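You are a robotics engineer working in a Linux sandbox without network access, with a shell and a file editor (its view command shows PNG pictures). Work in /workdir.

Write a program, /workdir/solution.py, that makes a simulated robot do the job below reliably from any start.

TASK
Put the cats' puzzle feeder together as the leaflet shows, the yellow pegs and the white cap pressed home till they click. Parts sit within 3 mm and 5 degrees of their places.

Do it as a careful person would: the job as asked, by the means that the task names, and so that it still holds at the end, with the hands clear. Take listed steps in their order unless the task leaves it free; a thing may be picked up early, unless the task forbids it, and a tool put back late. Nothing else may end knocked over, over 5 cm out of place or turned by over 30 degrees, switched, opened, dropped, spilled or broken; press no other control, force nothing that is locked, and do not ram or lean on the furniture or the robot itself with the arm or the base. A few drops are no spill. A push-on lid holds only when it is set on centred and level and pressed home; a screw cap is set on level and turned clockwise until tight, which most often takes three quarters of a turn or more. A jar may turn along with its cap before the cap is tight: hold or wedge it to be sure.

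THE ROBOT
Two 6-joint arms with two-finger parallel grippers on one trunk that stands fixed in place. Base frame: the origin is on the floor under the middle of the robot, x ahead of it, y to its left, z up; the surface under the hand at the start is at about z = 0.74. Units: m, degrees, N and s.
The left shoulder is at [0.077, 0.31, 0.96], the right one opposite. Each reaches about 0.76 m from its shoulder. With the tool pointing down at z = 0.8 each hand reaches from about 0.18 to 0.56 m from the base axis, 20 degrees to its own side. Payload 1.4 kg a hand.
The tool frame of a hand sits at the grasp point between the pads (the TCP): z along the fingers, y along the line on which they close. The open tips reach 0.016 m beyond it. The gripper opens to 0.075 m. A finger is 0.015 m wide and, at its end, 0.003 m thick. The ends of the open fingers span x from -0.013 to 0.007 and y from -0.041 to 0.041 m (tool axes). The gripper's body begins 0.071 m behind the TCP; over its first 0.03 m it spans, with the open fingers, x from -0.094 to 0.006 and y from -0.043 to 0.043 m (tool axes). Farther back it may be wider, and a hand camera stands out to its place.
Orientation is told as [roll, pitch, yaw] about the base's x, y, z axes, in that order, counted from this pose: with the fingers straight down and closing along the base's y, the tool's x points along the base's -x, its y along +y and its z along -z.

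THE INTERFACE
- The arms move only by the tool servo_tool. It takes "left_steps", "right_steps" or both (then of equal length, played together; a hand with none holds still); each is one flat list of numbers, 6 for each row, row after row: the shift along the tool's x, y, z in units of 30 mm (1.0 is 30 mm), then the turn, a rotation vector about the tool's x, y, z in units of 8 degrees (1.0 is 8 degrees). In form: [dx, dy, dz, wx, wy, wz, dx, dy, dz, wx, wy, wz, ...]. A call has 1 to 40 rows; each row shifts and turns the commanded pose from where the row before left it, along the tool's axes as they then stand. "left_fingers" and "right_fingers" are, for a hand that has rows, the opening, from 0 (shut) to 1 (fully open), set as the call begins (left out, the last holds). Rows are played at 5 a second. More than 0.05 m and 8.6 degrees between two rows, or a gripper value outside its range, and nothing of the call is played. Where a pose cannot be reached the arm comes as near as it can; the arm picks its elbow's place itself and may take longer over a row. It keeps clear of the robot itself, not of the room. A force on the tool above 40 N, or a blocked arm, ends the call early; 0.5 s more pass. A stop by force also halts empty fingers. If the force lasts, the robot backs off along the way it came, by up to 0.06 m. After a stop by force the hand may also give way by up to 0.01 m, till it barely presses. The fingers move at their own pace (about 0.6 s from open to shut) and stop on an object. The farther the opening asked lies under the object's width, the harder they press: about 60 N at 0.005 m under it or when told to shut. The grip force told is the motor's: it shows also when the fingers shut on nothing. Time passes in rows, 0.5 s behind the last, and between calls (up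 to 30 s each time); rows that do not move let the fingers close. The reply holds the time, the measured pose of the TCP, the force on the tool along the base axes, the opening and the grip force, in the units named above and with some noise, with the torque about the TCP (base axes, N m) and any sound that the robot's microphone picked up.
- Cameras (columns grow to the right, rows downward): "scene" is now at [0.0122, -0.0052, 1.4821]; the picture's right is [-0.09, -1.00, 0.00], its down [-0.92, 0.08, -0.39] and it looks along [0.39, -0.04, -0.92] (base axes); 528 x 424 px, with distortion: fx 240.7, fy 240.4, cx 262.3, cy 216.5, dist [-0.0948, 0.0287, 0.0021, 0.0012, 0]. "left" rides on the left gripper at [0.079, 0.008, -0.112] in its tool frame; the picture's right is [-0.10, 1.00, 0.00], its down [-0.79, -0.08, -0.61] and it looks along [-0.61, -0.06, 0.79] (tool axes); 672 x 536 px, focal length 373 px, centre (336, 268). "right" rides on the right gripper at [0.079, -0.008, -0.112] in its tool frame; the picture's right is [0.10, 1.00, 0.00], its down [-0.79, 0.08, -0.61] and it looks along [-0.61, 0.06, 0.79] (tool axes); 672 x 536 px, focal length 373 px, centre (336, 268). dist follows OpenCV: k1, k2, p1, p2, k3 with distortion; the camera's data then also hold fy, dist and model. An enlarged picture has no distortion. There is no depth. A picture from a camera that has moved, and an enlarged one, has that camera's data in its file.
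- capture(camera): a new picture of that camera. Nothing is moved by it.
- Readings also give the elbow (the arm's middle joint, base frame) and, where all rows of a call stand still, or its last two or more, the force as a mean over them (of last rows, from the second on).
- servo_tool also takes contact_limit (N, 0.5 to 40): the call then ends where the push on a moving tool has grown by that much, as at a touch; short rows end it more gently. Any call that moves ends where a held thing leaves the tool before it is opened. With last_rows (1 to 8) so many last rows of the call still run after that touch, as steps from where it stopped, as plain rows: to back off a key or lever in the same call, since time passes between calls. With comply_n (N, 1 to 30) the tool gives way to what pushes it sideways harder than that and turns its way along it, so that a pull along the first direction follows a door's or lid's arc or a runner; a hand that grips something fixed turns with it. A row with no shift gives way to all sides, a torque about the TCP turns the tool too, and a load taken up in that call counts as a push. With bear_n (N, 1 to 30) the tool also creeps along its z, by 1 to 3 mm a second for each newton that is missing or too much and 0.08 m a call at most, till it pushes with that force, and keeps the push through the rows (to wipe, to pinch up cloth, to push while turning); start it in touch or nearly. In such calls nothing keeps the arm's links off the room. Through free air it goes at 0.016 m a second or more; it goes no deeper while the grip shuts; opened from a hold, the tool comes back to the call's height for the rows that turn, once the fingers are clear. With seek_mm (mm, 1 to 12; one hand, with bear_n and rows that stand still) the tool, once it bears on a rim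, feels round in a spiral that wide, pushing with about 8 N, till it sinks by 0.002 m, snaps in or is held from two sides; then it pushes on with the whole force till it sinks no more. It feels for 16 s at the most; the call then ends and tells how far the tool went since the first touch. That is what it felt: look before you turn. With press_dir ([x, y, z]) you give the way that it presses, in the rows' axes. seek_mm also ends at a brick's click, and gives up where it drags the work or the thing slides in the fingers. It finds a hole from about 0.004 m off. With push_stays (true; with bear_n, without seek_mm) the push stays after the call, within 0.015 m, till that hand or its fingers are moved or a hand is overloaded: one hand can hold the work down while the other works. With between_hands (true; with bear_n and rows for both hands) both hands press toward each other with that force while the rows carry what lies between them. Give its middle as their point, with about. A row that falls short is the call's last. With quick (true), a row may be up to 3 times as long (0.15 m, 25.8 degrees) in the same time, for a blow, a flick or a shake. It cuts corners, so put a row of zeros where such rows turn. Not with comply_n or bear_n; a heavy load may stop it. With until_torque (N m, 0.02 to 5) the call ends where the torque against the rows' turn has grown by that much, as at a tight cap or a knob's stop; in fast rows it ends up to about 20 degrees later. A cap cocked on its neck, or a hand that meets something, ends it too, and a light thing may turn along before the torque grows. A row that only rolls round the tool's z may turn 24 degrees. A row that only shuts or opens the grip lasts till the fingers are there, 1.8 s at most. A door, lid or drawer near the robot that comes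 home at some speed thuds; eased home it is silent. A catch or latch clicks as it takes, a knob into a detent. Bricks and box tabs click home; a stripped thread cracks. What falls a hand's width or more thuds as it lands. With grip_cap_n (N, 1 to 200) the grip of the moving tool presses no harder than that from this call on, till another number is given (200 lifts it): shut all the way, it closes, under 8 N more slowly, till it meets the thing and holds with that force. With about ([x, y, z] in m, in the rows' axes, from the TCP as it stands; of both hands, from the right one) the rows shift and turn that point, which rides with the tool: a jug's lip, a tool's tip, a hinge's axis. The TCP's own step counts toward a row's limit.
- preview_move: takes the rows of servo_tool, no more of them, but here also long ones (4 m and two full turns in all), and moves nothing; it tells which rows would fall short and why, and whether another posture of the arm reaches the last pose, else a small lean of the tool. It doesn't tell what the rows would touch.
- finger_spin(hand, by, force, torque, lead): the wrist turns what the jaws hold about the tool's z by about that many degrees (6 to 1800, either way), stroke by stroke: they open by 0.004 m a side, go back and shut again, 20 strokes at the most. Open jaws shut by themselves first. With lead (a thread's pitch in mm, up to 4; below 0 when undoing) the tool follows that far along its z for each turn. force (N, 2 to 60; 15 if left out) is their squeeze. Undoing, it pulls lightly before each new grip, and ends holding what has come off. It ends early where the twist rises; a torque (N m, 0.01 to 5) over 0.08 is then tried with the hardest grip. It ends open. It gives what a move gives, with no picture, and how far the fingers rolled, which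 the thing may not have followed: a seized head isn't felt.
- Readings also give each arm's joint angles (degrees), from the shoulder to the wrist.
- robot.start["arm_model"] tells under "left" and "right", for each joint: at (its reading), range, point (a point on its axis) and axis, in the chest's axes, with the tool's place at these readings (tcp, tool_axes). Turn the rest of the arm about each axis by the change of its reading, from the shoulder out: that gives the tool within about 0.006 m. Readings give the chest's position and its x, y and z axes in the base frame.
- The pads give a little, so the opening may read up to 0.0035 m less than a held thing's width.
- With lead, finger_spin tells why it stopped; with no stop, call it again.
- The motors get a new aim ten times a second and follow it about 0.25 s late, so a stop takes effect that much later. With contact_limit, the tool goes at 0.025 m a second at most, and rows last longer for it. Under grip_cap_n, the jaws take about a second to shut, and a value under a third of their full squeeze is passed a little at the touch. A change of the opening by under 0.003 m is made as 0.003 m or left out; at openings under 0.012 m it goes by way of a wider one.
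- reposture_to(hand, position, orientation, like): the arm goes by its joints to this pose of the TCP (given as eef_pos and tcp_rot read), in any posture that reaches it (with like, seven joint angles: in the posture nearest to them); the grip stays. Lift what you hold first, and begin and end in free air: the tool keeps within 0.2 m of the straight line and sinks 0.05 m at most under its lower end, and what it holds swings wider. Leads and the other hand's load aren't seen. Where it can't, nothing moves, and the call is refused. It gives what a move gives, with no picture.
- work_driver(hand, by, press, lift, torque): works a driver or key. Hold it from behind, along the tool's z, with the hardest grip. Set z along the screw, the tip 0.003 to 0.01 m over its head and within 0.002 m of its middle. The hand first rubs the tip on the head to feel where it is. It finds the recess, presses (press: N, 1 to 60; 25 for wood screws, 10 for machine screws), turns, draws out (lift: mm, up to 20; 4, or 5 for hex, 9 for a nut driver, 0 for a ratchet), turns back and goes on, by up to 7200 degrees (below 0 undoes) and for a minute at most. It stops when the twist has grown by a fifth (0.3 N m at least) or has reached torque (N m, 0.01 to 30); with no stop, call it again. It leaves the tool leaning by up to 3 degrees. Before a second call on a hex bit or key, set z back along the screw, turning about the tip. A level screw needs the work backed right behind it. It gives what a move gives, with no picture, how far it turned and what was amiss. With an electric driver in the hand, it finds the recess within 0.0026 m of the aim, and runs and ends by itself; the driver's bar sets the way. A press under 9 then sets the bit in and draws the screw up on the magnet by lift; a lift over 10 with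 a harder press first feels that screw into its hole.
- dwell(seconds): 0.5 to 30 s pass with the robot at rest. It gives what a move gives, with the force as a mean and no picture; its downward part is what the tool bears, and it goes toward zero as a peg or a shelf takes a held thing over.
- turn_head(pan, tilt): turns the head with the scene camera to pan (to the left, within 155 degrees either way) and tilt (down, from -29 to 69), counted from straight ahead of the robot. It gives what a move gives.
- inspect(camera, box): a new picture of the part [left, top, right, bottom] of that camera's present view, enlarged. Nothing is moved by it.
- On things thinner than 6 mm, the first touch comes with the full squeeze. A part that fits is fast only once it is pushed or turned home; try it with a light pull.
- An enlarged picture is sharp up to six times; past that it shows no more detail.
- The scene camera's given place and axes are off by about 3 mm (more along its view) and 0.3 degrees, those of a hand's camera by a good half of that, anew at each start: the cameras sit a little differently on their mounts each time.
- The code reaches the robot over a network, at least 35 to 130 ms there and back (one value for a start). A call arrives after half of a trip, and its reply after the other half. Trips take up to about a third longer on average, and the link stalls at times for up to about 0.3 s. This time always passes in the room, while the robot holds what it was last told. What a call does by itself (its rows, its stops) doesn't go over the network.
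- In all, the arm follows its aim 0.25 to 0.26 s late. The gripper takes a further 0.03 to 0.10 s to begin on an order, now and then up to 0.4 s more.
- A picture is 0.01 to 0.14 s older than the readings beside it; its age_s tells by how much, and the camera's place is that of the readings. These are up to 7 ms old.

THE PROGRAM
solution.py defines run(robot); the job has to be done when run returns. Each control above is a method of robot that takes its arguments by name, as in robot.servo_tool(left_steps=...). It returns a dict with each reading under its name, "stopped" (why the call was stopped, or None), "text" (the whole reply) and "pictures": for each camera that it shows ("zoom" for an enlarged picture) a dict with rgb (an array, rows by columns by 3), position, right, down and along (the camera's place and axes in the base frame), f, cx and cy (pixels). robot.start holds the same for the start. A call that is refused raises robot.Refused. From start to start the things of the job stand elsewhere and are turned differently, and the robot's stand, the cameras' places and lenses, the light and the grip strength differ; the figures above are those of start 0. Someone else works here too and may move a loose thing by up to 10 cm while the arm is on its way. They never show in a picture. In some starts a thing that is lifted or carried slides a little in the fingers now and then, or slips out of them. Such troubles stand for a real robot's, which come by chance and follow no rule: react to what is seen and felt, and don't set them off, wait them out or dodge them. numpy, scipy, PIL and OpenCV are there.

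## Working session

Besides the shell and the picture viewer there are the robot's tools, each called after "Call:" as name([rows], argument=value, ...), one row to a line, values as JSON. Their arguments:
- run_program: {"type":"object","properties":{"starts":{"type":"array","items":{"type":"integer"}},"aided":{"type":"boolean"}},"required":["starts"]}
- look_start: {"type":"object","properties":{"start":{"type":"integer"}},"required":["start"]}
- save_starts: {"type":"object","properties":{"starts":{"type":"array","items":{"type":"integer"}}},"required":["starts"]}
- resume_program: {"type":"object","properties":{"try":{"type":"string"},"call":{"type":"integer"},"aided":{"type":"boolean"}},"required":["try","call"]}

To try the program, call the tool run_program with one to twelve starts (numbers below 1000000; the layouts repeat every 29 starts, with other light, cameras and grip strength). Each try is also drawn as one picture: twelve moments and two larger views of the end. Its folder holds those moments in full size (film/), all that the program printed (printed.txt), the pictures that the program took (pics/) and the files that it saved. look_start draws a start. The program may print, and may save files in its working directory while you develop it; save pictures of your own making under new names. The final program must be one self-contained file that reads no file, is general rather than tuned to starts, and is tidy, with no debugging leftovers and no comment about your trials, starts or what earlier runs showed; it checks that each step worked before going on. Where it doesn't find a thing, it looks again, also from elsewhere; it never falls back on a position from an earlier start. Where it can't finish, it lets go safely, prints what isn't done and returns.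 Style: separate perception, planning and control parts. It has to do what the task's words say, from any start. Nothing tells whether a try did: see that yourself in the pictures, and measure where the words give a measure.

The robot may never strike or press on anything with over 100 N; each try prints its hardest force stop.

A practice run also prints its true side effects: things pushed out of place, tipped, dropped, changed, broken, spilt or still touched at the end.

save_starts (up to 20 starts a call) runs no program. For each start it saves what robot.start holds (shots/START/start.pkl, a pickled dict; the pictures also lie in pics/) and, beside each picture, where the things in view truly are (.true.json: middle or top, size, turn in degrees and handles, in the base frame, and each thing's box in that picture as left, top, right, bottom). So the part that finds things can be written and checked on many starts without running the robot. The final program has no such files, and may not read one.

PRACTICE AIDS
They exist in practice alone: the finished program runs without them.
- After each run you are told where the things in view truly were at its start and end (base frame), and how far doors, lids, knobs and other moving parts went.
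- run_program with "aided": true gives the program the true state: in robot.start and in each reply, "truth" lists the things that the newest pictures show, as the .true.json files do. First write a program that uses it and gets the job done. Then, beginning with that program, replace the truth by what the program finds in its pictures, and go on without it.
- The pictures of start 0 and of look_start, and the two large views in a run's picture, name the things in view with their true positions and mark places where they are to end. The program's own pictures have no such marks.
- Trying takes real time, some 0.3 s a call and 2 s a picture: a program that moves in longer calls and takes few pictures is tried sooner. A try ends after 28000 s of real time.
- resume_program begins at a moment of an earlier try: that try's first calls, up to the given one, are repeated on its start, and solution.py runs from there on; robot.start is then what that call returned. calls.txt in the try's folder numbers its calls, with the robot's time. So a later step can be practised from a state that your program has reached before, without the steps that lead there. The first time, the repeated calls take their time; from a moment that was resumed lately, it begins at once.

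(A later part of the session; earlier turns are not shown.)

```bash
cd /workdir && for s in 10 15 25 1030; do echo "=== $s"; grep -E "BENCH|PEG|TRY|RESULT|SETBACK|reached|grip|press|!" runs/031_start$s/log.txt | cut -c1-220 | head -50; done
```

```text
=== 10
42 TRY -0.4 right r0.59 tilt34 spin-78 lean-28 m14 el50 roll15 (0, 0, -9, 0, 9, 0, 10, 125, 0) +14 sc0
48   reached r [1.7 -1.1 0.7 | -0.5 0.0 0.1] along -0.28
49   press 5 4 False z 30.26
50   grip 14.70
53 RESULT ok -0.4 right r0.59 tilt34 spin-78 lean-28 m14 el50 roll15 (0, 0, -9, 0, 9, 0, 10, 125, 0) +14 sc0 held [-0.2 0.2 1.5 | -0.4 0.3 -1.2] 0.83
57   press 2 3 False z 19.39
69 TRY -2.0 right r0.62 tilt37 spin10 lean7 m14 el50 roll0 (0, 0, 17, 0, 9, 0, 13, -50, 0) +2 sc-1
76   reached r [0.7 0.4 -2.6 | 0.1 -0.4 0.4] along 2.56
77   grip 13.40
80 RESULT ok -2.0 right r0.62 tilt37 spin10 lean7 m14 el50 roll0 (0, 0, 17, 0, 9, 0, 13, -50, 0) +2 sc-1 held [0.5 0.3 0.9 | -0.6 -1.4 -1.1] 0.85
85   press 2 3 False z 19.79
97 BENCH
97 PEG [720.7 -374.0 747.5] r 664.80 axis 103.72 89.32
97 TRY -2.1 right r0.65 tilt35 spin98 lean6 m15 el51 roll-35 (0, 0, 17, 0, 9, 0, 14.5, 90, 10) +6 sc0
103   reached r [1.3 -2.3 -0.6 | -0.4 -0.6 0.3] along 1.08
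104   press 5 4 False z 18.34
105   grip 13.40
108 RESULT ok -2.1 right r0.65 tilt35 spin98 lean6 m15 el51 roll-35 (0, 0, 17, 0, 9, 0, 14.5, 90, 10) +6 sc0 held [1.1 0.3 3.0 | 0.1 2.4 0.8] 0.94
110   press 2 3 False z 24.20
123 PEG [724.6 -373.7 747.6] r 668.67 axis 101.94 89.48
123 TRY -1.9 right r0.66 tilt35 spin96 lean5 m13 el48 roll-35 (0, 0, 17, 0, 9, 0, 14.5, 90, 10) +7 sc0
129   reached r [2.2 -3.2 1.1 | -0.6 -0.2 0.2] along 0.19
130   press 5 4 False z 18.27
131 SETBACK the right fingers shut to 0.0000 m instead of 0.0155 m
131 RESULT FAIL -1.9 right r0.66 tilt35 spin96 lean5 m13 el48 roll-35 (0, 0, 17, 0, 9, 0, 14.5, 90, 10) +7 sc0 the right fingers shut to 0.0000 m instead of 0.0155 m
144 PEG [312.5 105.0 748.0] r 477.24 axis 2.72 89.99
=== 15
42 TRY -0.7 right r0.61 tilt48 spin-33 lean-31 m20 el62 roll0 (-23, 0, 8, 0, 9, 0, 8, 50, 0) +14 sc0
49   reached r [0.0 1.0 -1.7 | 0.3 -0.1 -0.1] along 1.69
50   grip 55.20
53 RESULT ok -0.7 right r0.61 tilt48 spin-33 lean-31 m20 el62 roll0 (-23, 0, 8, 0, 9, 0, 8, 50, 0) +14 sc0 held [1.5 -0.3 0.1 | 1.3 1.4 0.2] 0.96
58   press 2 3 False z 43.80
70 BENCH
70 PEG [723.9 -498.9 747.5] r 693.00 axis -91.71 90.39
70 TRY -6.0 right r0.68 tilt40 spin102 lean11 m9 el40 roll-40 (0, 0, 6, 0, 9, 0, 14.5, -90, 10) +7 sc0
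76 SETBACK the right arm doesn't reach that far
76 RESULT FAIL -6.0 right r0.68 tilt40 spin102 lean11 m9 el40 roll-40 (0, 0, 6, 0, 9, 0, 14.5, -90, 10) +7 sc0 the right arm doesn't reach that far
88 PEG [724.0 -499.0 747.4] r 693.14 axis -91.45 90.43
88 TRY -5.8 right r0.68 tilt40 spin101 lean10 m9 el40 roll-40 (0, 0, -9, 0, 9, 0, 14.5, -90, 10) +9 sc0
94   reached r [3.1 -1.0 3.1 | -0.4 -0.9 0.2] along -0.38
95   press 5 4 False z 20.05
96 SETBACK the right fingers shut to 0.0000 m instead of 0.0155 m
96 RESULT FAIL -5.8 right r0.68 tilt40 spin101 lean10 m9 el40 roll-40 (0, 0, -9, 0, 9, 0, 14.5, -90, 10) +9 sc0 the right fingers shut to 0.0000 m instead of 0.0155 m
108 PEG [601.9 -395.6 767.3] r 550.24 axis 154.86 83.08
=== 25
42 TRY -0.2 right r0.60 tilt40 spin7 lean6 m23 el68 roll0 (0, 0, -3, 9, 0, 0, 8, 40, 0) +14 sc0
49   reached r [-0.2 0.4 -1.7 | 0.4 0.0 -0.0] along 1.73
50   grip 52.20
53 RESULT ok -0.2 right r0.60 tilt40 spin7 lean6 m23 el68 roll0 (0, 0, -3, 9, 0, 0, 8, 40, 0) +14 sc0 held [0.3 0.1 -0.2 | 0.2 1.0 -0.1] 0.71
56   press 2 3 False z 28.94
68 TRY -1.3 right r0.59 tilt37 spin-11 lean-8 m21 el64 roll0 (0, 0, 17, 0, 9, 0, 10, -50, 0) +3 sc0
75   reached r [1.4 -0.3 0.0 | -0.0 -0.7 -0.2] along -0.04
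76   grip 13.90
79 RESULT ok -1.3 right r0.59 tilt37 spin-11 lean-8 m21 el64 roll0 (0, 0, 17, 0, 9, 0, 10, -50, 0) +3 sc0 held [0.4 0.2 0.7 | -0.2 -1.2 -0.1] 0.85
83   press 2 3 False z 18.62
95 BENCH
95 PEG [723.2 -392.8 747.6] r 669.64 axis 80.00 89.94
95 TRY -1.2 right r0.66 tilt45 spin-8 lean-8 m8 el37 roll0 (0, 0, 0, 0, 0, 9, 11, 135, 0) +14 sc0
102   reached r [0.7 -0.0 1.1 | 0.2 -0.5 -0.1] along -1.14
103   grip 56.80
106 RESULT ok -1.2 right r0.66 tilt45 spin-8 lean-8 m8 el37 roll0 (0, 0, 0, 0, 0, 9, 11, 135, 0) +14 sc0 held [-0.4 -0.1 0.0 | -0.3 0.2 -0.6] 0.94
108   press 2 3 False z 21.34
120 PEG [744.5 -398.0 747.7] r 691.51 axis 83.05 89.79
120 TRY -2.6 right r0.68 tilt40 spin-94 lean-3 m9 el39 roll40 (0, 0, 6, 0, 9, 0, 14.5, -90, 5) +9 sc0
123 SETBACK the right hand doesn't see the peg where it was
123 RESULT FAIL -2.6 right r0.68 tilt40 spin-94 lean-3 m9 el39 roll40 (0, 0, 6, 0, 9, 0, 14.5, -90, 5) +9 sc0 the right hand doesn't see the peg where it was
134 PEG [721.3 -484.0 747.7] r 686.39 axis 82.79 89.78
134 TRY -3.6 right r0.68 tilt48 spin8 lean10 m4 el31 roll0 (0, 0, 0, 0, 0, 9, 13, 138, 0) +14 sc0
136 SETBACK the right arm doesn't reach that far
136 RESULT FAIL -3.6 right r0.68 tilt48 spin8 lean10 m4 el31 roll0 (0, 0, 0, 0, 0, 9, 13, 138, 0) +14 sc0 the right arm doesn't reach that far
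147 PEG [721.2 -484.0 747.7] r 686.29 axis 82.82 89.78
147 TRY -2.0 right r0.67 tilt40 spin-93 lean-2 m12 el45 roll40 (0, 0, -9, 0, 9, 0, 14.5, -90, 5) +9 sc0
154   reached r [0.5 -1.0 -1.4 | 0.3 -0.2 0.2] along 1.59
155   press 5 4 False z 21.92
156   grip 12.70
159 RESULT ok -2.0 right r0.67 tilt40 spin-93 lean-2 m12 el45 roll40 (0, 0, -9, 0, 9, 0, 14.5, -90, 5) +9 sc0 held [0.6 0.2 3.9 | 0.0 0.5 0.6] 0.94
161   press 2 3 False z 28.70
=== 1030
42 TRY -0.7 right r0.61 tilt48 spin-32 lean-30 m19 el60 roll1 (-23, 0, 8, 0, 9, 0, 8, 50, 0) +14 sc0
49   reached r [-0.0 -0.3 -2.6 | 0.2 -0.1 -0.1] along 2.57
50   grip 55.10
53 RESULT ok -0.7 right r0.61 tilt48 spin-32 lean-30 m19 el60 roll1 (-23, 0, 8, 0, 9, 0, 8, 50, 0) +14 sc0 held [-1.8 -0.1 0.8 | 0.7 1.2 -0.1] 0.97
58   press 2 3 False z 39.90
70 BENCH
70 PEG [727.8 -509.0 747.4] r 699.75 axis -90.75 90.40
```

```bash
cd /workdir && cat dev/bench2.py && wc -l src/*.py
```

```text
def _bench(robot):
    job=Job(robot); job.prepare(); arm=job.arms['right']
    def attempt(pick,back=True):
        tag=f"{pick.merit:.1f} {_desc('right',pick.tool)} roll{np.degrees(np.arcsin(pick.tool[2,1])):.0f} {pick.grip.family} +{(pick.opening-pick.grip.width)*1000:.0f} sc{pick.scoop*1000:.0f}"
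        log('TRY',tag)
        try:
            o=grasp(arm,pick,job.scene)
            if o is not None: pick.part.pose=o; raise Setback('otherwise')
            at=arm.tool; b=arm.held.pose; arm.rise(.045); arm.check_held(1.5)
            log('RESULT ok',tag,'held',_tw(b,arm.held.pose),arm.held.score)
            if back:
                arm.go(raised(at,.006),.01); arm.press(2,3); arm.ease(); arm.let_go(); arm.rise(.05,way_in(arm.tool))
            return True
        except Setback as e:
            log('RESULT FAIL',tag,e); arm.held=None; arm.let_go(); arm.rise(.05,way_in(arm.tool))
    def far(): return max(job.scene.parts(PEG),key=lambda p:reach_to('right',p.position))
    for _ in range(6):
        f=far() if reach_to('right',far().position)>.65 else None
        c=[p for p in job.scene.loose if p is not f and p.position[0]>.62 and p.position[1]<-.25 and (p.kind is PEG or (p.kind is TUNNEL and p.position[1]>-.52))]
        if not c: break
        pls=[Planner(job.scene,p,SEATS[6 if p.kind is TUNNEL else 7],job.models) for p in c]
        pl,pick=max([(pl,p) for pl in pls for s in (0,-18,18) for p in pl.picks('right',s)],key=lambda o:o[1].merit,default=(0,0))
        if pick and attempt(pick,False):
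            job.scene.loose.remove(pl.part); put_down(arm,pl.put_down('right',arm.held,arm.width) or pl.put_down('right',arm.held,arm.width,True),pl.relief)
        job.park('right'); job.look_round()
    log('BENCH')
    for k in range(4):
        part=far(); log('PEG',part.position,'r',reach_to('right',part.position)*1000,'axis',wrap(heading(part.pose[:3,2])-heading(from_shoulder('right',part.position))),part.tilt)
        if reach_to('right',part.position)<.63: break
        pl=Planner(job.scene,part,SEATS[7],job.models)
        c=[p for s in (0,-18,18) for p in pl.picks('right',s)]
        if not c: break
        attempt(max(c,key=lambda p:p.merit+(3*(p.grip.width>.05) if k==2 else 0)))
        job.park('right'); job.look_round()
_run=_bench
   121 src/a_geometry.py
   101 src/b_robot.py
   177 src/c_things.py
   345 src/d_vision.py
   451 src/e_finding.py
   203 src/f_hands.py
   627 src/g_planning.py
   634 src/h_control.py
  2659 total
```

```bash
cd /workdir && cat dev/q8.py dev/q9.py dev/q10.py | head -80; grep -n "PEG" src/c_things.py; sed -n 1,140p src/g_planning.py
```

```text
from lk import *
ims=[]
for run in ('026_start10','027_start15','027_start25','027_start21'):
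    fs=files(run,'survey'); d=rd(fs[0]); sc=scene_from(d); v=d['view']
    pv=plan_view_=None
    x,y=np.meshgrid(np.arange(.80,.42,-.0008),np.arange(-.2,-.66,-.0008),indexing='ij')
    ims.append(np.uint8(np.clip(v.colours(v.project(np.stack([x,y,0*x+.75],-1)))*300,0,255)))
    for p in sc.loose:
        if p.kind in(PEG,TUNNEL) and reach_to('right',p.position)>.6: print(run,p.kind.name,p.position.round(3),'r',reach_to('right',p.position).round(3),'axis vs radial',round(wrap(heading(p.pose[:3,2])-heading(from_shoulder('right',p.position)))),'tilt',round(p.tilt))
montage(ims,4,scale=.85)
from lk import *
np.set_printoptions(precision=3,suppress=True,linewidth=200)
def farscene(run):
    for f in files(run,'survey'):
        d=rd(f)
        if d['scene'] and len(d['seated'])==7:
            sc=scene_from(d); far=max(sc.parts(PEG),key=lambda p:reach_to('right',p.position)); sc.loose=[p for p in sc.loose if p.kind is not PEG or p is far]; return sc,far
if __name__=='__main__':
  for run in ('026_start10','027_start15','027_start25'):
    sc,far=farscene(run); m=ArmModel('right'); rel=Relief.of(sc,far)
    print(run,far.position,'r',reach_to('right',far.position),'axis',wrap(heading(far.pose[:3,2])-heading(from_shoulder('right',far.position))),[p.position for p in sc.parts(SPINNER)])
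    hd=heading(far.pose[:3,2]); hd=min((hd+90,hd-90),key=lambda h:abs(wrap(h-heading(from_shoulder('right',far.position)))))
    for skew in (-15,0,15):
        for t in range(36,54,1):
            T=backed(pose(rot(Z,hd+skew)@rot(Y,-t)@DOWN,far.position),.013); r=m.read(T,1); q,mar=solve_arm(r,'right')
            if q[2]>26 and mar>2:
                print('  skew',skew,'t',t,'el',q[2].round(),'merit',posture_merit(m,T).round(2),'body',(rel.room(T,BODY_POINTS)*1000).round(1),(rel.body_room(T,.072)*1000).round(1),'tips',(rel.room(T,paired(TIP_POINTS,.072))*1000).round(1),twist_between(T,r)); break
from q9 import *
import time
def desc(side,T):
    q,m=solve_arm(T,side); return f"{side} tilt{angle_between(T[:3,2],-Z):.0f} roll{np.degrees(np.arcsin(T[2,1])):.0f} spin{q[5]:.0f} lean{q[4]:.0f} el{q[2]:.0f}"
for run in ('026_start10','027_start15','027_start25'):
    sc,far=farscene(run); models={h:ArmModel(h) for h in SIDE}; pl=Planner(sc,far,SEATS[7],models); print(run)
    t=time.time(); ps=sorted([p for s in (0,-18,18) for p in pl.picks('right',s)],key=lambda p:-p.merit)
    for p in [p for p in ps if p.grip.width<.05][:4]+[p for p in ps if p.grip.width>.05][:2]: print('  ',round(p.merit,2),desc(p.side,p.tool),p.grip.family,f'w{p.grip.width*1000:.0f}+{(p.opening-p.grip.width)*1000:.0f}',round(angle_between(p.tool[:3,1],(p.part.pose@p.grip.tool)[:3,1])))
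    p=choose_pick([pl],[])[1]; print('  chosen',p.merit,p and p.grip.family,time.time()-t)
73:PEG = Kind("peg", [lathe((3.3, -29), (4.5, -27), (4.5, -17)), lathe((8, -17), (7.2, 26.8), (5.2, 29))],
79:KINDS = (CUP, LID, TUNNEL, PEG, SPINNER, CAP)
84:PEG_HOLES = [(-0.028, -0.022), (0.024, -0.022), (-0.028, -0.074), (0.024, -0.074)]
87:WELL_RADIUS, PEG_HOLE_RADIUS, TUNNEL_HOLE_RADIUS = 0.0237, 0.00475, 0.00395
143:         + seats(PEG, PEG_HOLES, 0.043) + seats(SPINNER, [AXLE], 0.0405, 45) + seats(CAP, [AXLE], 0.065))
160:    if kind is PEG:
173:    others = {PEG: [np.eye(3)], TUNNEL: spun([np.eye(3), rot(X, 180)], 15, 180), LID: spun([rot(X, 17)], 30),
# ======================================================================================================================
# Planning: room to move
# ======================================================================================================================

TIP_POINTS = surface_points(finger_pieces(1, 0, FINGER[:3]), 0.0035)
SHANK_POINTS = surface_points(finger_pieces(1, 0, FINGER[2:]), 0.008)
BODY_POINTS = surface_points([PALM] + WRIST_AND_CAMERA, 0.014)
HULL_POINTS = surface_points(hand_pieces(OPEN) + WRIST_AND_CAMERA, 0.035)
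AXLE_POINTS = surface_points([AXLE_PIECE], 0.003)
LENS = np.array([0.079, 0, -0.112])
RELEASE = 0.016  # by how much the fingers open to let go
NO_WAY = -1000.0  # the merit of what can't be done; what is easy has a merit near zero


def paired(points, width):
    """Points of one finger, for both fingers at that opening."""
    one = points + width / 2 * Y
    return np.vstack([one, one * (1, -1, 1)])


def hand_points(width):
    return np.vstack([paired(TIP_POINTS, width), paired(SHANK_POINTS, width), BODY_POINTS])


def backed(tool, distance):
    return shifted(tool, -distance * tool[..., :3, 2])


def way_in(tool):
    """The direction from which the fingers come down on both sides of a part: up, as far as their planes allow."""
    return unit(Z - tool[..., 2:3, 1] * tool[..., :3, 1])


class Relief:
    """A map of how high the things on the table reach."""
    LOW, GRAIN, SHAPE = np.array([-0.2, -0.9]), 0.002, (600, 900)

    def __init__(self, boxes, clouds):
        heights = np.full(self.SHAPE, TABLE, np.float32)
        for box in sorted(boxes, key=lambda b: b[:, 2].max()):
            cv2.fillConvexPoly(heights, cv2.convexHull(np.int32(np.stack(self.cells(box)[::-1], 1))), box[:, 2].max())
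        for cloud in clouds:
            np.maximum.at(heights, self.cells(cloud), cloud[:, 2])
        self.maps = {0: cv2.morphologyEx(heights, cv2.MORPH_CLOSE, np.ones((3, 3)))}

    @classmethod
    def of(cls, scene, without=None):
        parts = [seat.within(scene.board) for seat in scene.seated] + [p for p in scene.loose if p is not without]
        return cls(scene.supports() + scene.walls, [apply(scene.board, AXLE_POINTS)] + [p.skin() for p in parts])

    def cells(self, points):
        return tuple(np.clip(np.rint((points[..., k] - self.LOW[k]) / self.GRAIN), 0, self.SHAPE[k] - 1).astype(int)
                     for k in (0, 1))

    def above(self, points, margin=0):
        """How high each point is above the highest thing within the margin round it."""
        if margin not in self.maps:
            self.maps[margin] = cv2.dilate(self.maps[0], np.ones([2 * round(margin / self.GRAIN) + 1] * 2))
        return points[..., 2] - self.maps[margin][self.cells(points)]

    def room(self, tools, points, margin=0):
        """For each pose of a tool, the least height of its points."""
        return self.above(apply(tools, points), margin).min(-1)

    def outlines(self):
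        """Points round the things on the table."""
        contours = cv2.findContours(np.uint8(self.maps[0] > TABLE + 0.002), cv2.RETR_EXTERNAL, cv2.CHAIN_APPROX_NONE)[0]
        cells = np.vstack([contour[::3, 0, ::-1] for contour in contours])
        return np.c_[self.LOW + cells * self.GRAIN, np.full(len(cells), TABLE)]

    def body_room(self, tools, width):
        """The room to spare under a hand, its fingertips left out."""
        return np.minimum(self.room(tools, paired(SHANK_POINTS, width), 0.004) - 0.002,
                          self.room(tools, BODY_POINTS, 0.008) - 0.003)


def room_merit(room, plenty):
    return np.where(room > 0, -0.8 * ramp(room, plenty, 0) ** 2, NO_WAY)


def trunk_room(read):
    """How far a hand stays clear of the robot's plate and of the pillars under its shoulders, for read poses."""
    x, y, z = np.moveaxis(apply(read, HULL_POINTS), -1, 0)
    plate = np.maximum(np.maximum(x - 0.166, np.abs(y) - 0.448), z - 0.854)
    pillars = np.maximum(np.hypot(x, np.abs(y) - 0.3) - 0.1, z - 1.0)
    return np.minimum(plate, pillars).min(-1)


def posture_merit(model, tools, lift=0.05, load=0.3, spare=0.0):
    """Rates tool poses by the reach to spare, there, higher up and farther out, and by the wrist's lever for a push."""
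    read = model.read(tools, 1)
    q, margin = solve_arm(read, model.side)
    beyond = shifted(read, lift * Z + spare * unit(from_shoulder(model.side, read[..., :3, 3])))
    margin = np.minimum(margin, solve_arm(beyond, model.side)[1] + 2)
    lever = np.linalg.norm((arm_frames(q, model.side)[0][..., 3, :] - read[..., :3, 3])[..., :2], axis=-1)
    merit = (-ramp(margin, 13, 2) ** 2 - 0.6 * ramp(q[..., 2], STEADY_ELBOW + 10, STEADY_ELBOW - 12) ** 2
             - load * (lever / 0.11) ** 2 - 0.15 * (q[..., 5] / 90) ** 2)
    return np.where(margin > 2, merit + room_merit(trunk_room(read) - 0.008, 0.025), NO_WAY)


def attainable(q):
    """Joint angles brought within their ranges."""
    low = np.maximum(JOINT_RANGE[:, 0], np.where(np.arange(6) == 2, STRAIGHT_ELBOW, -np.inf))
    return np.clip(q, low, JOINT_RANGE[:, 1])


def joint_way(side, start, goal):
    """Poses on the way from one read pose to another on which the joints turn evenly."""
    first, last = (attainable(solve_arm(end, side)[0]) for end in (start, goal))
    for count in itertools.count(2):
        poses = forward(np.linspace(first, last, count), side)
        distance, angle = gap(poses[:-1], poses[1:])
        if distance.max() < 0.035 and angle.max() < 7.5:
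            return poses


def elbow_angle(side, read):
    return solve_arm(read, side)[0][..., 2]


def stations(side, ends, level, back):
    """Poses over the ends of a way: at a level at least and, where they are far out, drawn back by some way."""
    out = from_shoulder(side, ends[:, :3, 3])
    drawn = np.clip(np.linalg.norm(out, axis=1, keepdims=True) - 0.48, 0, back)
    return shifted(ends, np.maximum(level - ends[:, 2, 3:], 0) * Z - drawn * unit(out))


def clear_stations(model, ends, relief, points):
    """The nearest stations between which a hand's points pass clear of everything; else the farthest in reach."""
    bent = np.minimum(elbow_angle(model.side, model.read(ends, 2)) - 0.5, STEADY_ELBOW)
    room = np.minimum(relief.room(ends, points, 0.006) - 0.002, 0.008)
    found = ends
    for level, back in sorted(itertools.product(np.arange(ends[:, 2, 3].min(), 1.05, 0.012), (0, 0.03, 0.06, 0.1)), key=sum):
        poses = stations(model.side, ends, level, back)
        reads, legs = model.read(poses, 2), np.linspace(ends, poses, 7)
        if np.all(elbow_angle(model.side, reads) > bent) and np.all(relief.room(legs, points, 0.006) > room):
            found, way = poses, joint_way(model.side, *reads)
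            trunk = trunk_room(way)
            if relief.room(model.true(way), points, 0.02).min() > 0.022 and trunk.min() >= min(0.005, *trunk[[0, -1]]):
                break
```

```bash
cd /workdir && python3 dev/q8.py && sed -n 140,420p src/g_planning.py
```

```text
026_start10 tunnel [ 0.704 -0.569  0.768] r 0.697 axis vs radial -41 tilt 90
026_start10 peg [ 0.72  -0.374  0.748] r 0.664 axis vs radial 104 tilt 89
026_start10 peg [ 0.688 -0.418  0.754] r 0.639 axis vs radial -168 tilt 90
027_start15 tunnel [ 0.678 -0.421  0.776] r 0.63 axis vs radial -52 tilt 2
027_start15 peg [ 0.723 -0.498  0.749] r 0.692 axis vs radial -88 tilt 94
027_start25 tunnel [ 0.658 -0.373  0.777] r 0.602 axis vs radial -91 tilt 1
027_start25 peg [ 0.675 -0.324  0.754] r 0.615 axis vs radial 168 tilt 87
027_start21 tunnel [ 0.67  -0.567  0.768] r 0.665 axis vs radial -20 tilt 38
027_start21 peg [ 0.643 -0.47   0.753] r 0.607 axis vs radial 37 tilt 91
                break
    return found


def facing(side, point, tilt, spin):
    """A tool's axes, tilted forward from straight down toward a point and spun about the fingers."""
    return rot(Z, heading(point - shoulder(side))) @ rot(Y, -np.asarray(tilt)) @ rot(Z, spin) @ DOWN


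def vantage(model, relief, point, distance, spin=0, least_tilt=0):
    """A pose from which the hand's camera sees a point at about that distance beyond the fingers; or None."""
    tools = backed(pose(facing(model.side, point, np.arange(least_tilt, 50, 5), spin), point), distance)
    fit = (posture_merit(model, tools, 0.03, 0) > -0.5) & (relief.room(tools, hand_points(OPEN), 0.02) > 0.035)
    return tools[np.argmax(fit)] if fit.any() else None


# ======================================================================================================================
# Planning: grips
# ======================================================================================================================

GRIP = np.dtype([("tool", float, (4, 4)), ("width", float), ("bite", float), ("merit", float), ("family", "U60"),
                 ("seats", bool), ("gives", bool)])
ALL_ROUND = range(0, 360, 15)
STEEP = [spin + roll for spin in (0, 180) for roll in (-40, -35, -30, 30, 35, 40)]  # to reach far across a lying peg


def grips_at(point, width, bites, closing=Y, spins=ALL_ROUND, period=15, step=10, merit=0.0, seats=False, gives=False):
    """The grips at a point of a part (in millimetres), from all round the line on which the fingers close.

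    A bite is how far beyond the TCP that point lies. The grips of a family differ only by the part's symmetry.
    seats and gives tell whether they leave the part free to be seated, or to be taken by the other hand.
    """
    records = []
    for bite, pitch in itertools.product(bites, range(-180, 180, step)):
        tool = backed(pose(turn_onto(Y, closing) @ rot(Y, -pitch) @ DOWN, np.array(point) / 1000), bite / 1000)
        records += [(turned @ tool, width / 1000, bite / 1000, merit - 0.08 * (bite - bites[0]),
                     str((*np.int32([*point, *closing * 9]).tolist(), bite, pitch, spin % period)),
                     seats and abs(pitch) <= 30, gives) for spin, turned in zip(spins, pose(rot(Z, spins)))]
    return records


def tunnel_grips():
    turned = dict(spins=(0, 180), period=180)
    records = []
    for y in (-14, 0, 14):
        records += grips_at((0, y, -3), 53, [8], X, merit=-0.02 * abs(y), seats=True, gives=y != 0, **turned)
    for x, z in ((0, 25), (-23, 8), (23, 8)):
        records += grips_at((x, 0, z), 56, [8], merit=-0.5, seats=x == 0, **turned)
    for y, sign in itertools.product((-1, 1), repeat=2):
        for spoke in rot(Y, range(0, -181, -30)) @ X:  # on the wall
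            records += grips_at(25 * spoke + (0, 21 * y, 2.5), 3.3, [10], sign * spoke, merit=-0.5, gives=True, **turned)
        for spoke in rot(Y, (-36, -144)) @ X:  # from the arch to the opposite foot
            records += grips_at((0, 17 * y, 2.5) - 3.3 * spoke, 59.5, [6], sign * spoke, merit=-0.7, **turned)
    return records


def grip_table(records):
    return np.array(records, GRIP).view(np.recarray)


GRIPS = {
    CUP: grip_table(grips_at((0, 0, 8), 46, [8], seats=True)),
    LID: grip_table(grips_at((0, 0, 7), 15, [9], seats=True) + grips_at((0, 0, -6), 48, [10], merit=-0.8, gives=True)),
    TUNNEL: grip_table(tunnel_grips()),
    PEG: grip_table(grips_at((0, 0, 17), 15, [10, 13], seats=True)
                    + grips_at((0, 0, 6), 15.5, [10, 13], step=5, merit=-0.1)
                    + grips_at((0, 0, -9), 16, [10, 13], step=5, gives=True)
                    + grips_at((0, 0, -3), 16, [10, 13], merit=-0.15, gives=True)
                    + grips_at((0, 0, -25), 9, [10, 12], merit=-1.2, gives=True)
                    + [grip for z in (-9, 6, 17) for grip in grips_at((0, 0, z), 15.5, [14.5], spins=STEEP, merit=-0.2)]
                    + [grip for end in (Z, -Z) for grip in grips_at((0, 0, 0), 58, [11], end, [0], step=5, merit=-0.5)
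                       + grips_at((0, 0, 0), 58, [13], end, [0], step=2, merit=-0.7)]),
    SPINNER: grip_table(grips_at((0, 0, 9), 22, [8, 11], period=90, seats=True)
                        + grips_at((28, 0, -5), 4, [10], spins=range(0, 360, 90), period=90, merit=-0.5, gives=True)),
    CAP: grip_table(grips_at((0, 0, 4), 18, [11, 13], seats=True) + grips_at((0, 0, 0), 18, [9, 12], merit=-0.1)
                    + grips_at((0, 0, -3), 18, [9, 12], merit=-0.1)),
}
SKINS = {kind: KDTree(kind.skin) for kind in KINDS}

# How a part may be set down: what points up in its frame, by how much that may be off, and the turnovers still due.
RESTS = {CUP: [(Z, 20, 0), (X, 20, 1)], LID: [(Z, 35, 0)], TUNNEL: [(rot(X, -23) @ Z, 17, 0), (Y, 15, 1)],
         PEG: [(X, 35, 0)], SPINNER: [(Z, 35, 0), (X, 25, 1)], CAP: [(Z, 24, 0), (X, 24, 1)]}


def levelled(part):
    """A part's pose; a round one is spun so that its y is level."""
    if part.kind.period:
        return part.pose
    return pose(rot(Z, heading(part.pose[:3, 2])) @ rot(Y, part.tilt), part.position)


def touches(kind, tools, points):
    """Whether a hand's points meet a part, for each pose of the tool in the part's frame."""
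    return np.isfinite(SKINS[kind].query(apply(tools, points), distance_upper_bound=0.0026)[0]).any(-1)


def rest_merit(kind, rotations):
    """Rates the orientations in which a part might be let go on the table."""
    x, y, z = np.abs(rotations[..., 2, 0]), np.abs(rotations[..., 2, 1]), rotations[..., 2, 2]
    up = np.stack([x, y, z] if kind is TUNNEL else [np.hypot(x, y), 0 * z, z], -1)
    offs = [(angle_between(up, rest) / tolerance, due) for rest, tolerance, due in RESTS[kind]]
    return np.max([np.where(off < 1, -0.7 * off ** 2 - 3 * due, NO_WAY) for off, due in offs], 0)


def gripped(part, tool, grip):
    """A part in the tool's frame, once the fingers have shut on it and brought it into line."""
    held = inverse(tool) @ part.pose
    bite = apply(held @ grip.tool, grip.bite * Z)
    held = turned_about(held, bite, turn_onto((held @ grip.tool)[:3, 1], Y))
    return Part(part.kind, shifted(held, -bite[1] * Y), shaded=True)


def motion_onto(part, other):
    """The motion that takes a part to another's place with the least turn that its symmetry allows."""
    rotation = turn_onto(part.pose[:3, 2], other.pose[:3, 2])
    if part.kind.period:
        turns = other.pose[:3, :3] @ rot(Z, range(0, 360, part.kind.period)) @ part.pose[:3, :3].T
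        rotation = max(turns, key=np.trace)
    return pose(rotation, other.position - rotation @ part.position)


def landing_miss(foot, entry, eye):
    """How far beside its entry a part's foot stands, going by the line of sight on which it was seen."""
    return (foot + (foot - eye) * (entry[2] - foot[2]) / (foot[2] - eye[2])) - entry


# ======================================================================================================================
# Planning: how a part gets to its seat
# ======================================================================================================================

@dataclass(eq=False)
class Move:
    """A pose for one hand's tool."""
    merit: float = NO_WAY
    side: str = None
    tool: np.ndarray = None

    def __bool__(self):
        return bool(self.merit > NO_WAY / 2)


@dataclass(eq=False)
class Pick(Move):
    """Taking a part: with which grip, how far the fingers are open before, and how far they scoop it along y."""
    part: Part = None
    grip: np.record = None
    opening: float = OPEN
    scoop: float = 0.0


class Seating(Move):
    """The pose in which the held part is seated."""


class PutDown(Move):
    """The pose in which the held part is let go on the table."""


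@dataclass(eq=False)
class Handover(Move):
    """The pose in which the held part is offered, and how the other hand takes it."""
    taking: Pick = None


def best_of(sort, side, merits, tools):
    return sort(merits.max(), side, tools[np.argmax(merits)]) if len(merits) else sort()


def by_merit(move):
    return move.merit


def other_side(side):
    return "left" if side == "right" else "right"


class Planner:
    """Plans the way of one loose part to one seat: directly, through the other hand, or by way of the table."""
    PUT_DOWN_COST = 2.5
    MEETINGS = [(x, 0, z) for x in (0.30, 0.37) for z in (0.86, 0.90)]

    def __init__(self, scene, part, seat, models):
        self.scene, self.part, self.kind, self.models = scene, part, part.kind, models
        self.seat, self.relief = seat.within(scene.board), Relief.of(scene, part)
        self.handover_cost = 1.0 if self.kind is PEG else 3.5
        self.seating_merits = {}

    def finger_gap(self, tools, widths, sign):
        """How far from the part one finger finds room; under zero where it has to scoop the part aside.

        A finger that would open downward slides along what the part lies on instead.
        """
        outward, up = sign * tools[:, :3, 1], way_in(tools)
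        sliding = outward - np.minimum(outward[:, 2:], 0) / up[:, 2:] * up
        shut = shifted(tools, widths[:, None] / 2 * outward)
        free = [self.relief.room(shifted(shut, out * sliding), TIP_POINTS * (1, sign, 1)) > 0.0003
                for out in np.arange(-5, 19) / 1000]
        return (np.cumprod(free, 0).sum(0) - 6) / 1000

    def picks(self, side, skew):
        """The best way to pick the part up for each family of grips, with the fingers that far askew."""
        part = replace(self.part, pose=levelled(self.part))
        grips, tools = GRIPS[self.kind], part.pose @ GRIPS[self.kind].tool
        keep = (np.abs(tools[:, 2, 1]) < (0.66 if self.kind is PEG else 0.55)) & (tools[:, 2, 2] < -0.45)
        grips, tools = grips[keep], tools[keep]
        bites = tools[:, :3, 3] + grips.bite[:, None] * tools[:, :3, 2]
        tools = turned_about(tools, bites, rot(Z, skew))
        upper = part.skin()[part.skin()[:, 2] > part.position[2]]
        keep = posture_merit(self.models[side], tools) > NO_WAY / 2
        grips, tools = grips[keep], tools[keep]
        roll, buried = np.abs(tools[:, 2, 1]), np.mean(self.relief.above(upper) < -0.004)
        merits = grips.merit - 3 * roll ** 2 - abs(skew) / 40 * (1 + 4 * roll + 2 * (grips.width > 0.05)) - 6 * buried
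        gaps = np.array([self.finger_gap(tools, grips.width, sign) for sign in (1, -1)])
        spare = gaps.sum(0)
        merits -= (1.4 * np.sum(ramp(gaps, 0.011, -0.005) ** 2, 0) + ramp(spare, 0.012, 0.004)) * (1 + abs(skew) / 20)
        places = gaps - np.minimum(spare / 3, 0.0035)
        places = np.minimum(places, np.maximum(0.007, 0.009 - places[::-1]))
        if self.kind is PEG and part.tilt > 45:  # if a lower finger touches first, the peg rolls away under the upper one
            lower = np.outer((1, -1), tools[:, 2, 1]) < -0.35
            places = np.select([lower, lower[::-1]], [np.clip(gaps - 0.001, 0.0035, 0.006), np.minimum(places, 0.003)], places)
            merits[np.any(lower & (gaps < 0), 0)] = NO_WAY
        openings, scoops = grips.width + places.sum(0), np.subtract(*np.minimum(places + 0.003, 0))
        merits[(spare < 0.004) | (gaps.min(0) < -0.0055) | (openings > OPEN)] = NO_WAY
        centred = shifted(tools, (places[0] - places[1])[:, None] / 2 * tools[:, :3, 1])
        merits += posture_merit(self.models[side], centred, load=0.15)
        best = {}
        for k in np.argsort(-merits)[:np.sum(merits > NO_WAY / 2)]:
            if grips.family[k] in best and best[grips.family[k]].merit >= merits[k]:
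                continue
            room = self.relief.body_room(centred[k], openings[k])  # at need, its margins are given up
            merit = merits[k] + room_merit(room + 0.003, 0.018) - 1.2 * ramp(room, 0.001, -0.003)
            way = inverse(part.pose) @ shifted(tools[k], np.outer([0, 0.008, 0.016, 0.03], way_in(tools[k])))
            if (merit > best.get(grips.family[k], Move()).merit + 1e-6 and merit > NO_WAY / 2
                    and not touches(self.kind, way, hand_points(grips.width[k] + 0.009 + abs(skew) / 3000)).any()):
                best[grips.family[k]] = Pick(merit, side, centred[k], part, grips[k], openings[k], scoops[k])
        return list(best.values())

    def pressing_merit(self, side, tools):
        """The soft arm presses a part home by aiming well below it, and that pose has to be open to it, too."""
        if not self.kind.clicks:
            return 0.0
        return np.maximum(posture_merit(self.models[side], raised(tools, -0.07), 0, 0), -1.2)

    def pick_to_press(self):
        """The pick with which a part that stands in its seat is best pressed home."""
        picks = [pick for side in SIDE for pick in self.picks(side, 0) if pick.grip.seats]
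        return max(picks, default=Pick(), key=lambda pick: pick.merit + self.pressing_merit(pick.side, pick.tool)
                   + posture_merit(self.models[pick.side], pick.tool, load=0.9))

    def seating(self, side, held, width):
        """How a hand seats the part that it holds (given in the tool's frame)."""
        tools = self.seat.pose @ pose(rot(Z, range(0, 360, self.kind.period or 10))) @ inverse(held.pose)
        merits = posture_merit(self.models[side], tools, self.kind.depth + 0.04, 0.9 if self.kind.clicks else 0.4, 0.014)
        tools, merits = tools[merits > NO_WAY / 2], merits[merits > NO_WAY / 2]
        merits += self.pressing_merit(side, tools)
        tips = np.vstack([paired(TIP_POINTS, width), paired(TIP_POINTS, width + RELEASE)])
        merits += room_merit(self.relief.room(tools, tips, 0.002) - 0.002 * self.kind.clicks, 0.003)
        merits += room_merit(self.relief.body_room(tools, width + RELEASE), 0.015)
        entry = self.seat.entry
        sights = entry + np.linspace(0.15, 0.7, 20)[:, None] * (apply(tools, LENS) - entry)[:, None]
        merits -= 0.6 * (self.relief.above(sights, 0.004).min(-1, initial=1) < 0)
        return best_of(Seating, side, merits - NO_WAY ** 2 * (angle_between(held.pose[:3, 2], -Z) > 42), tools)

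    def seating_merit(self, side, grip):
        if (side, grip.family) not in self.seating_merits:
            seating = self.seating(side, Part(self.kind, inverse(grip.tool)), grip.width) if grip.seats else Move()
            self.seating_merits[side, grip.family] = seating.merit
        return self.seating_merits[side, grip.family]

    def seating_grips(self, side):
        """The grips with which a hand seats the part well; their merit is that of seating it."""
        grips = GRIPS[self.kind][GRIPS[self.kind].seats].copy()
        grips.merit += [self.seating_merit(side, grip) for grip in grips]
        return grips[grips.merit > max(grips.merit.max() - 0.25, NO_WAY / 2)]

    def handover(self, side, held, width):
        """How a hand passes the part that it holds to the other hand."""
        taker = other_side(side)
        grips = self.seating_grips(taker)
        giver = KDTree(np.vstack([hand_points(width), hand_points(width + RELEASE)]))
        takings = []
```

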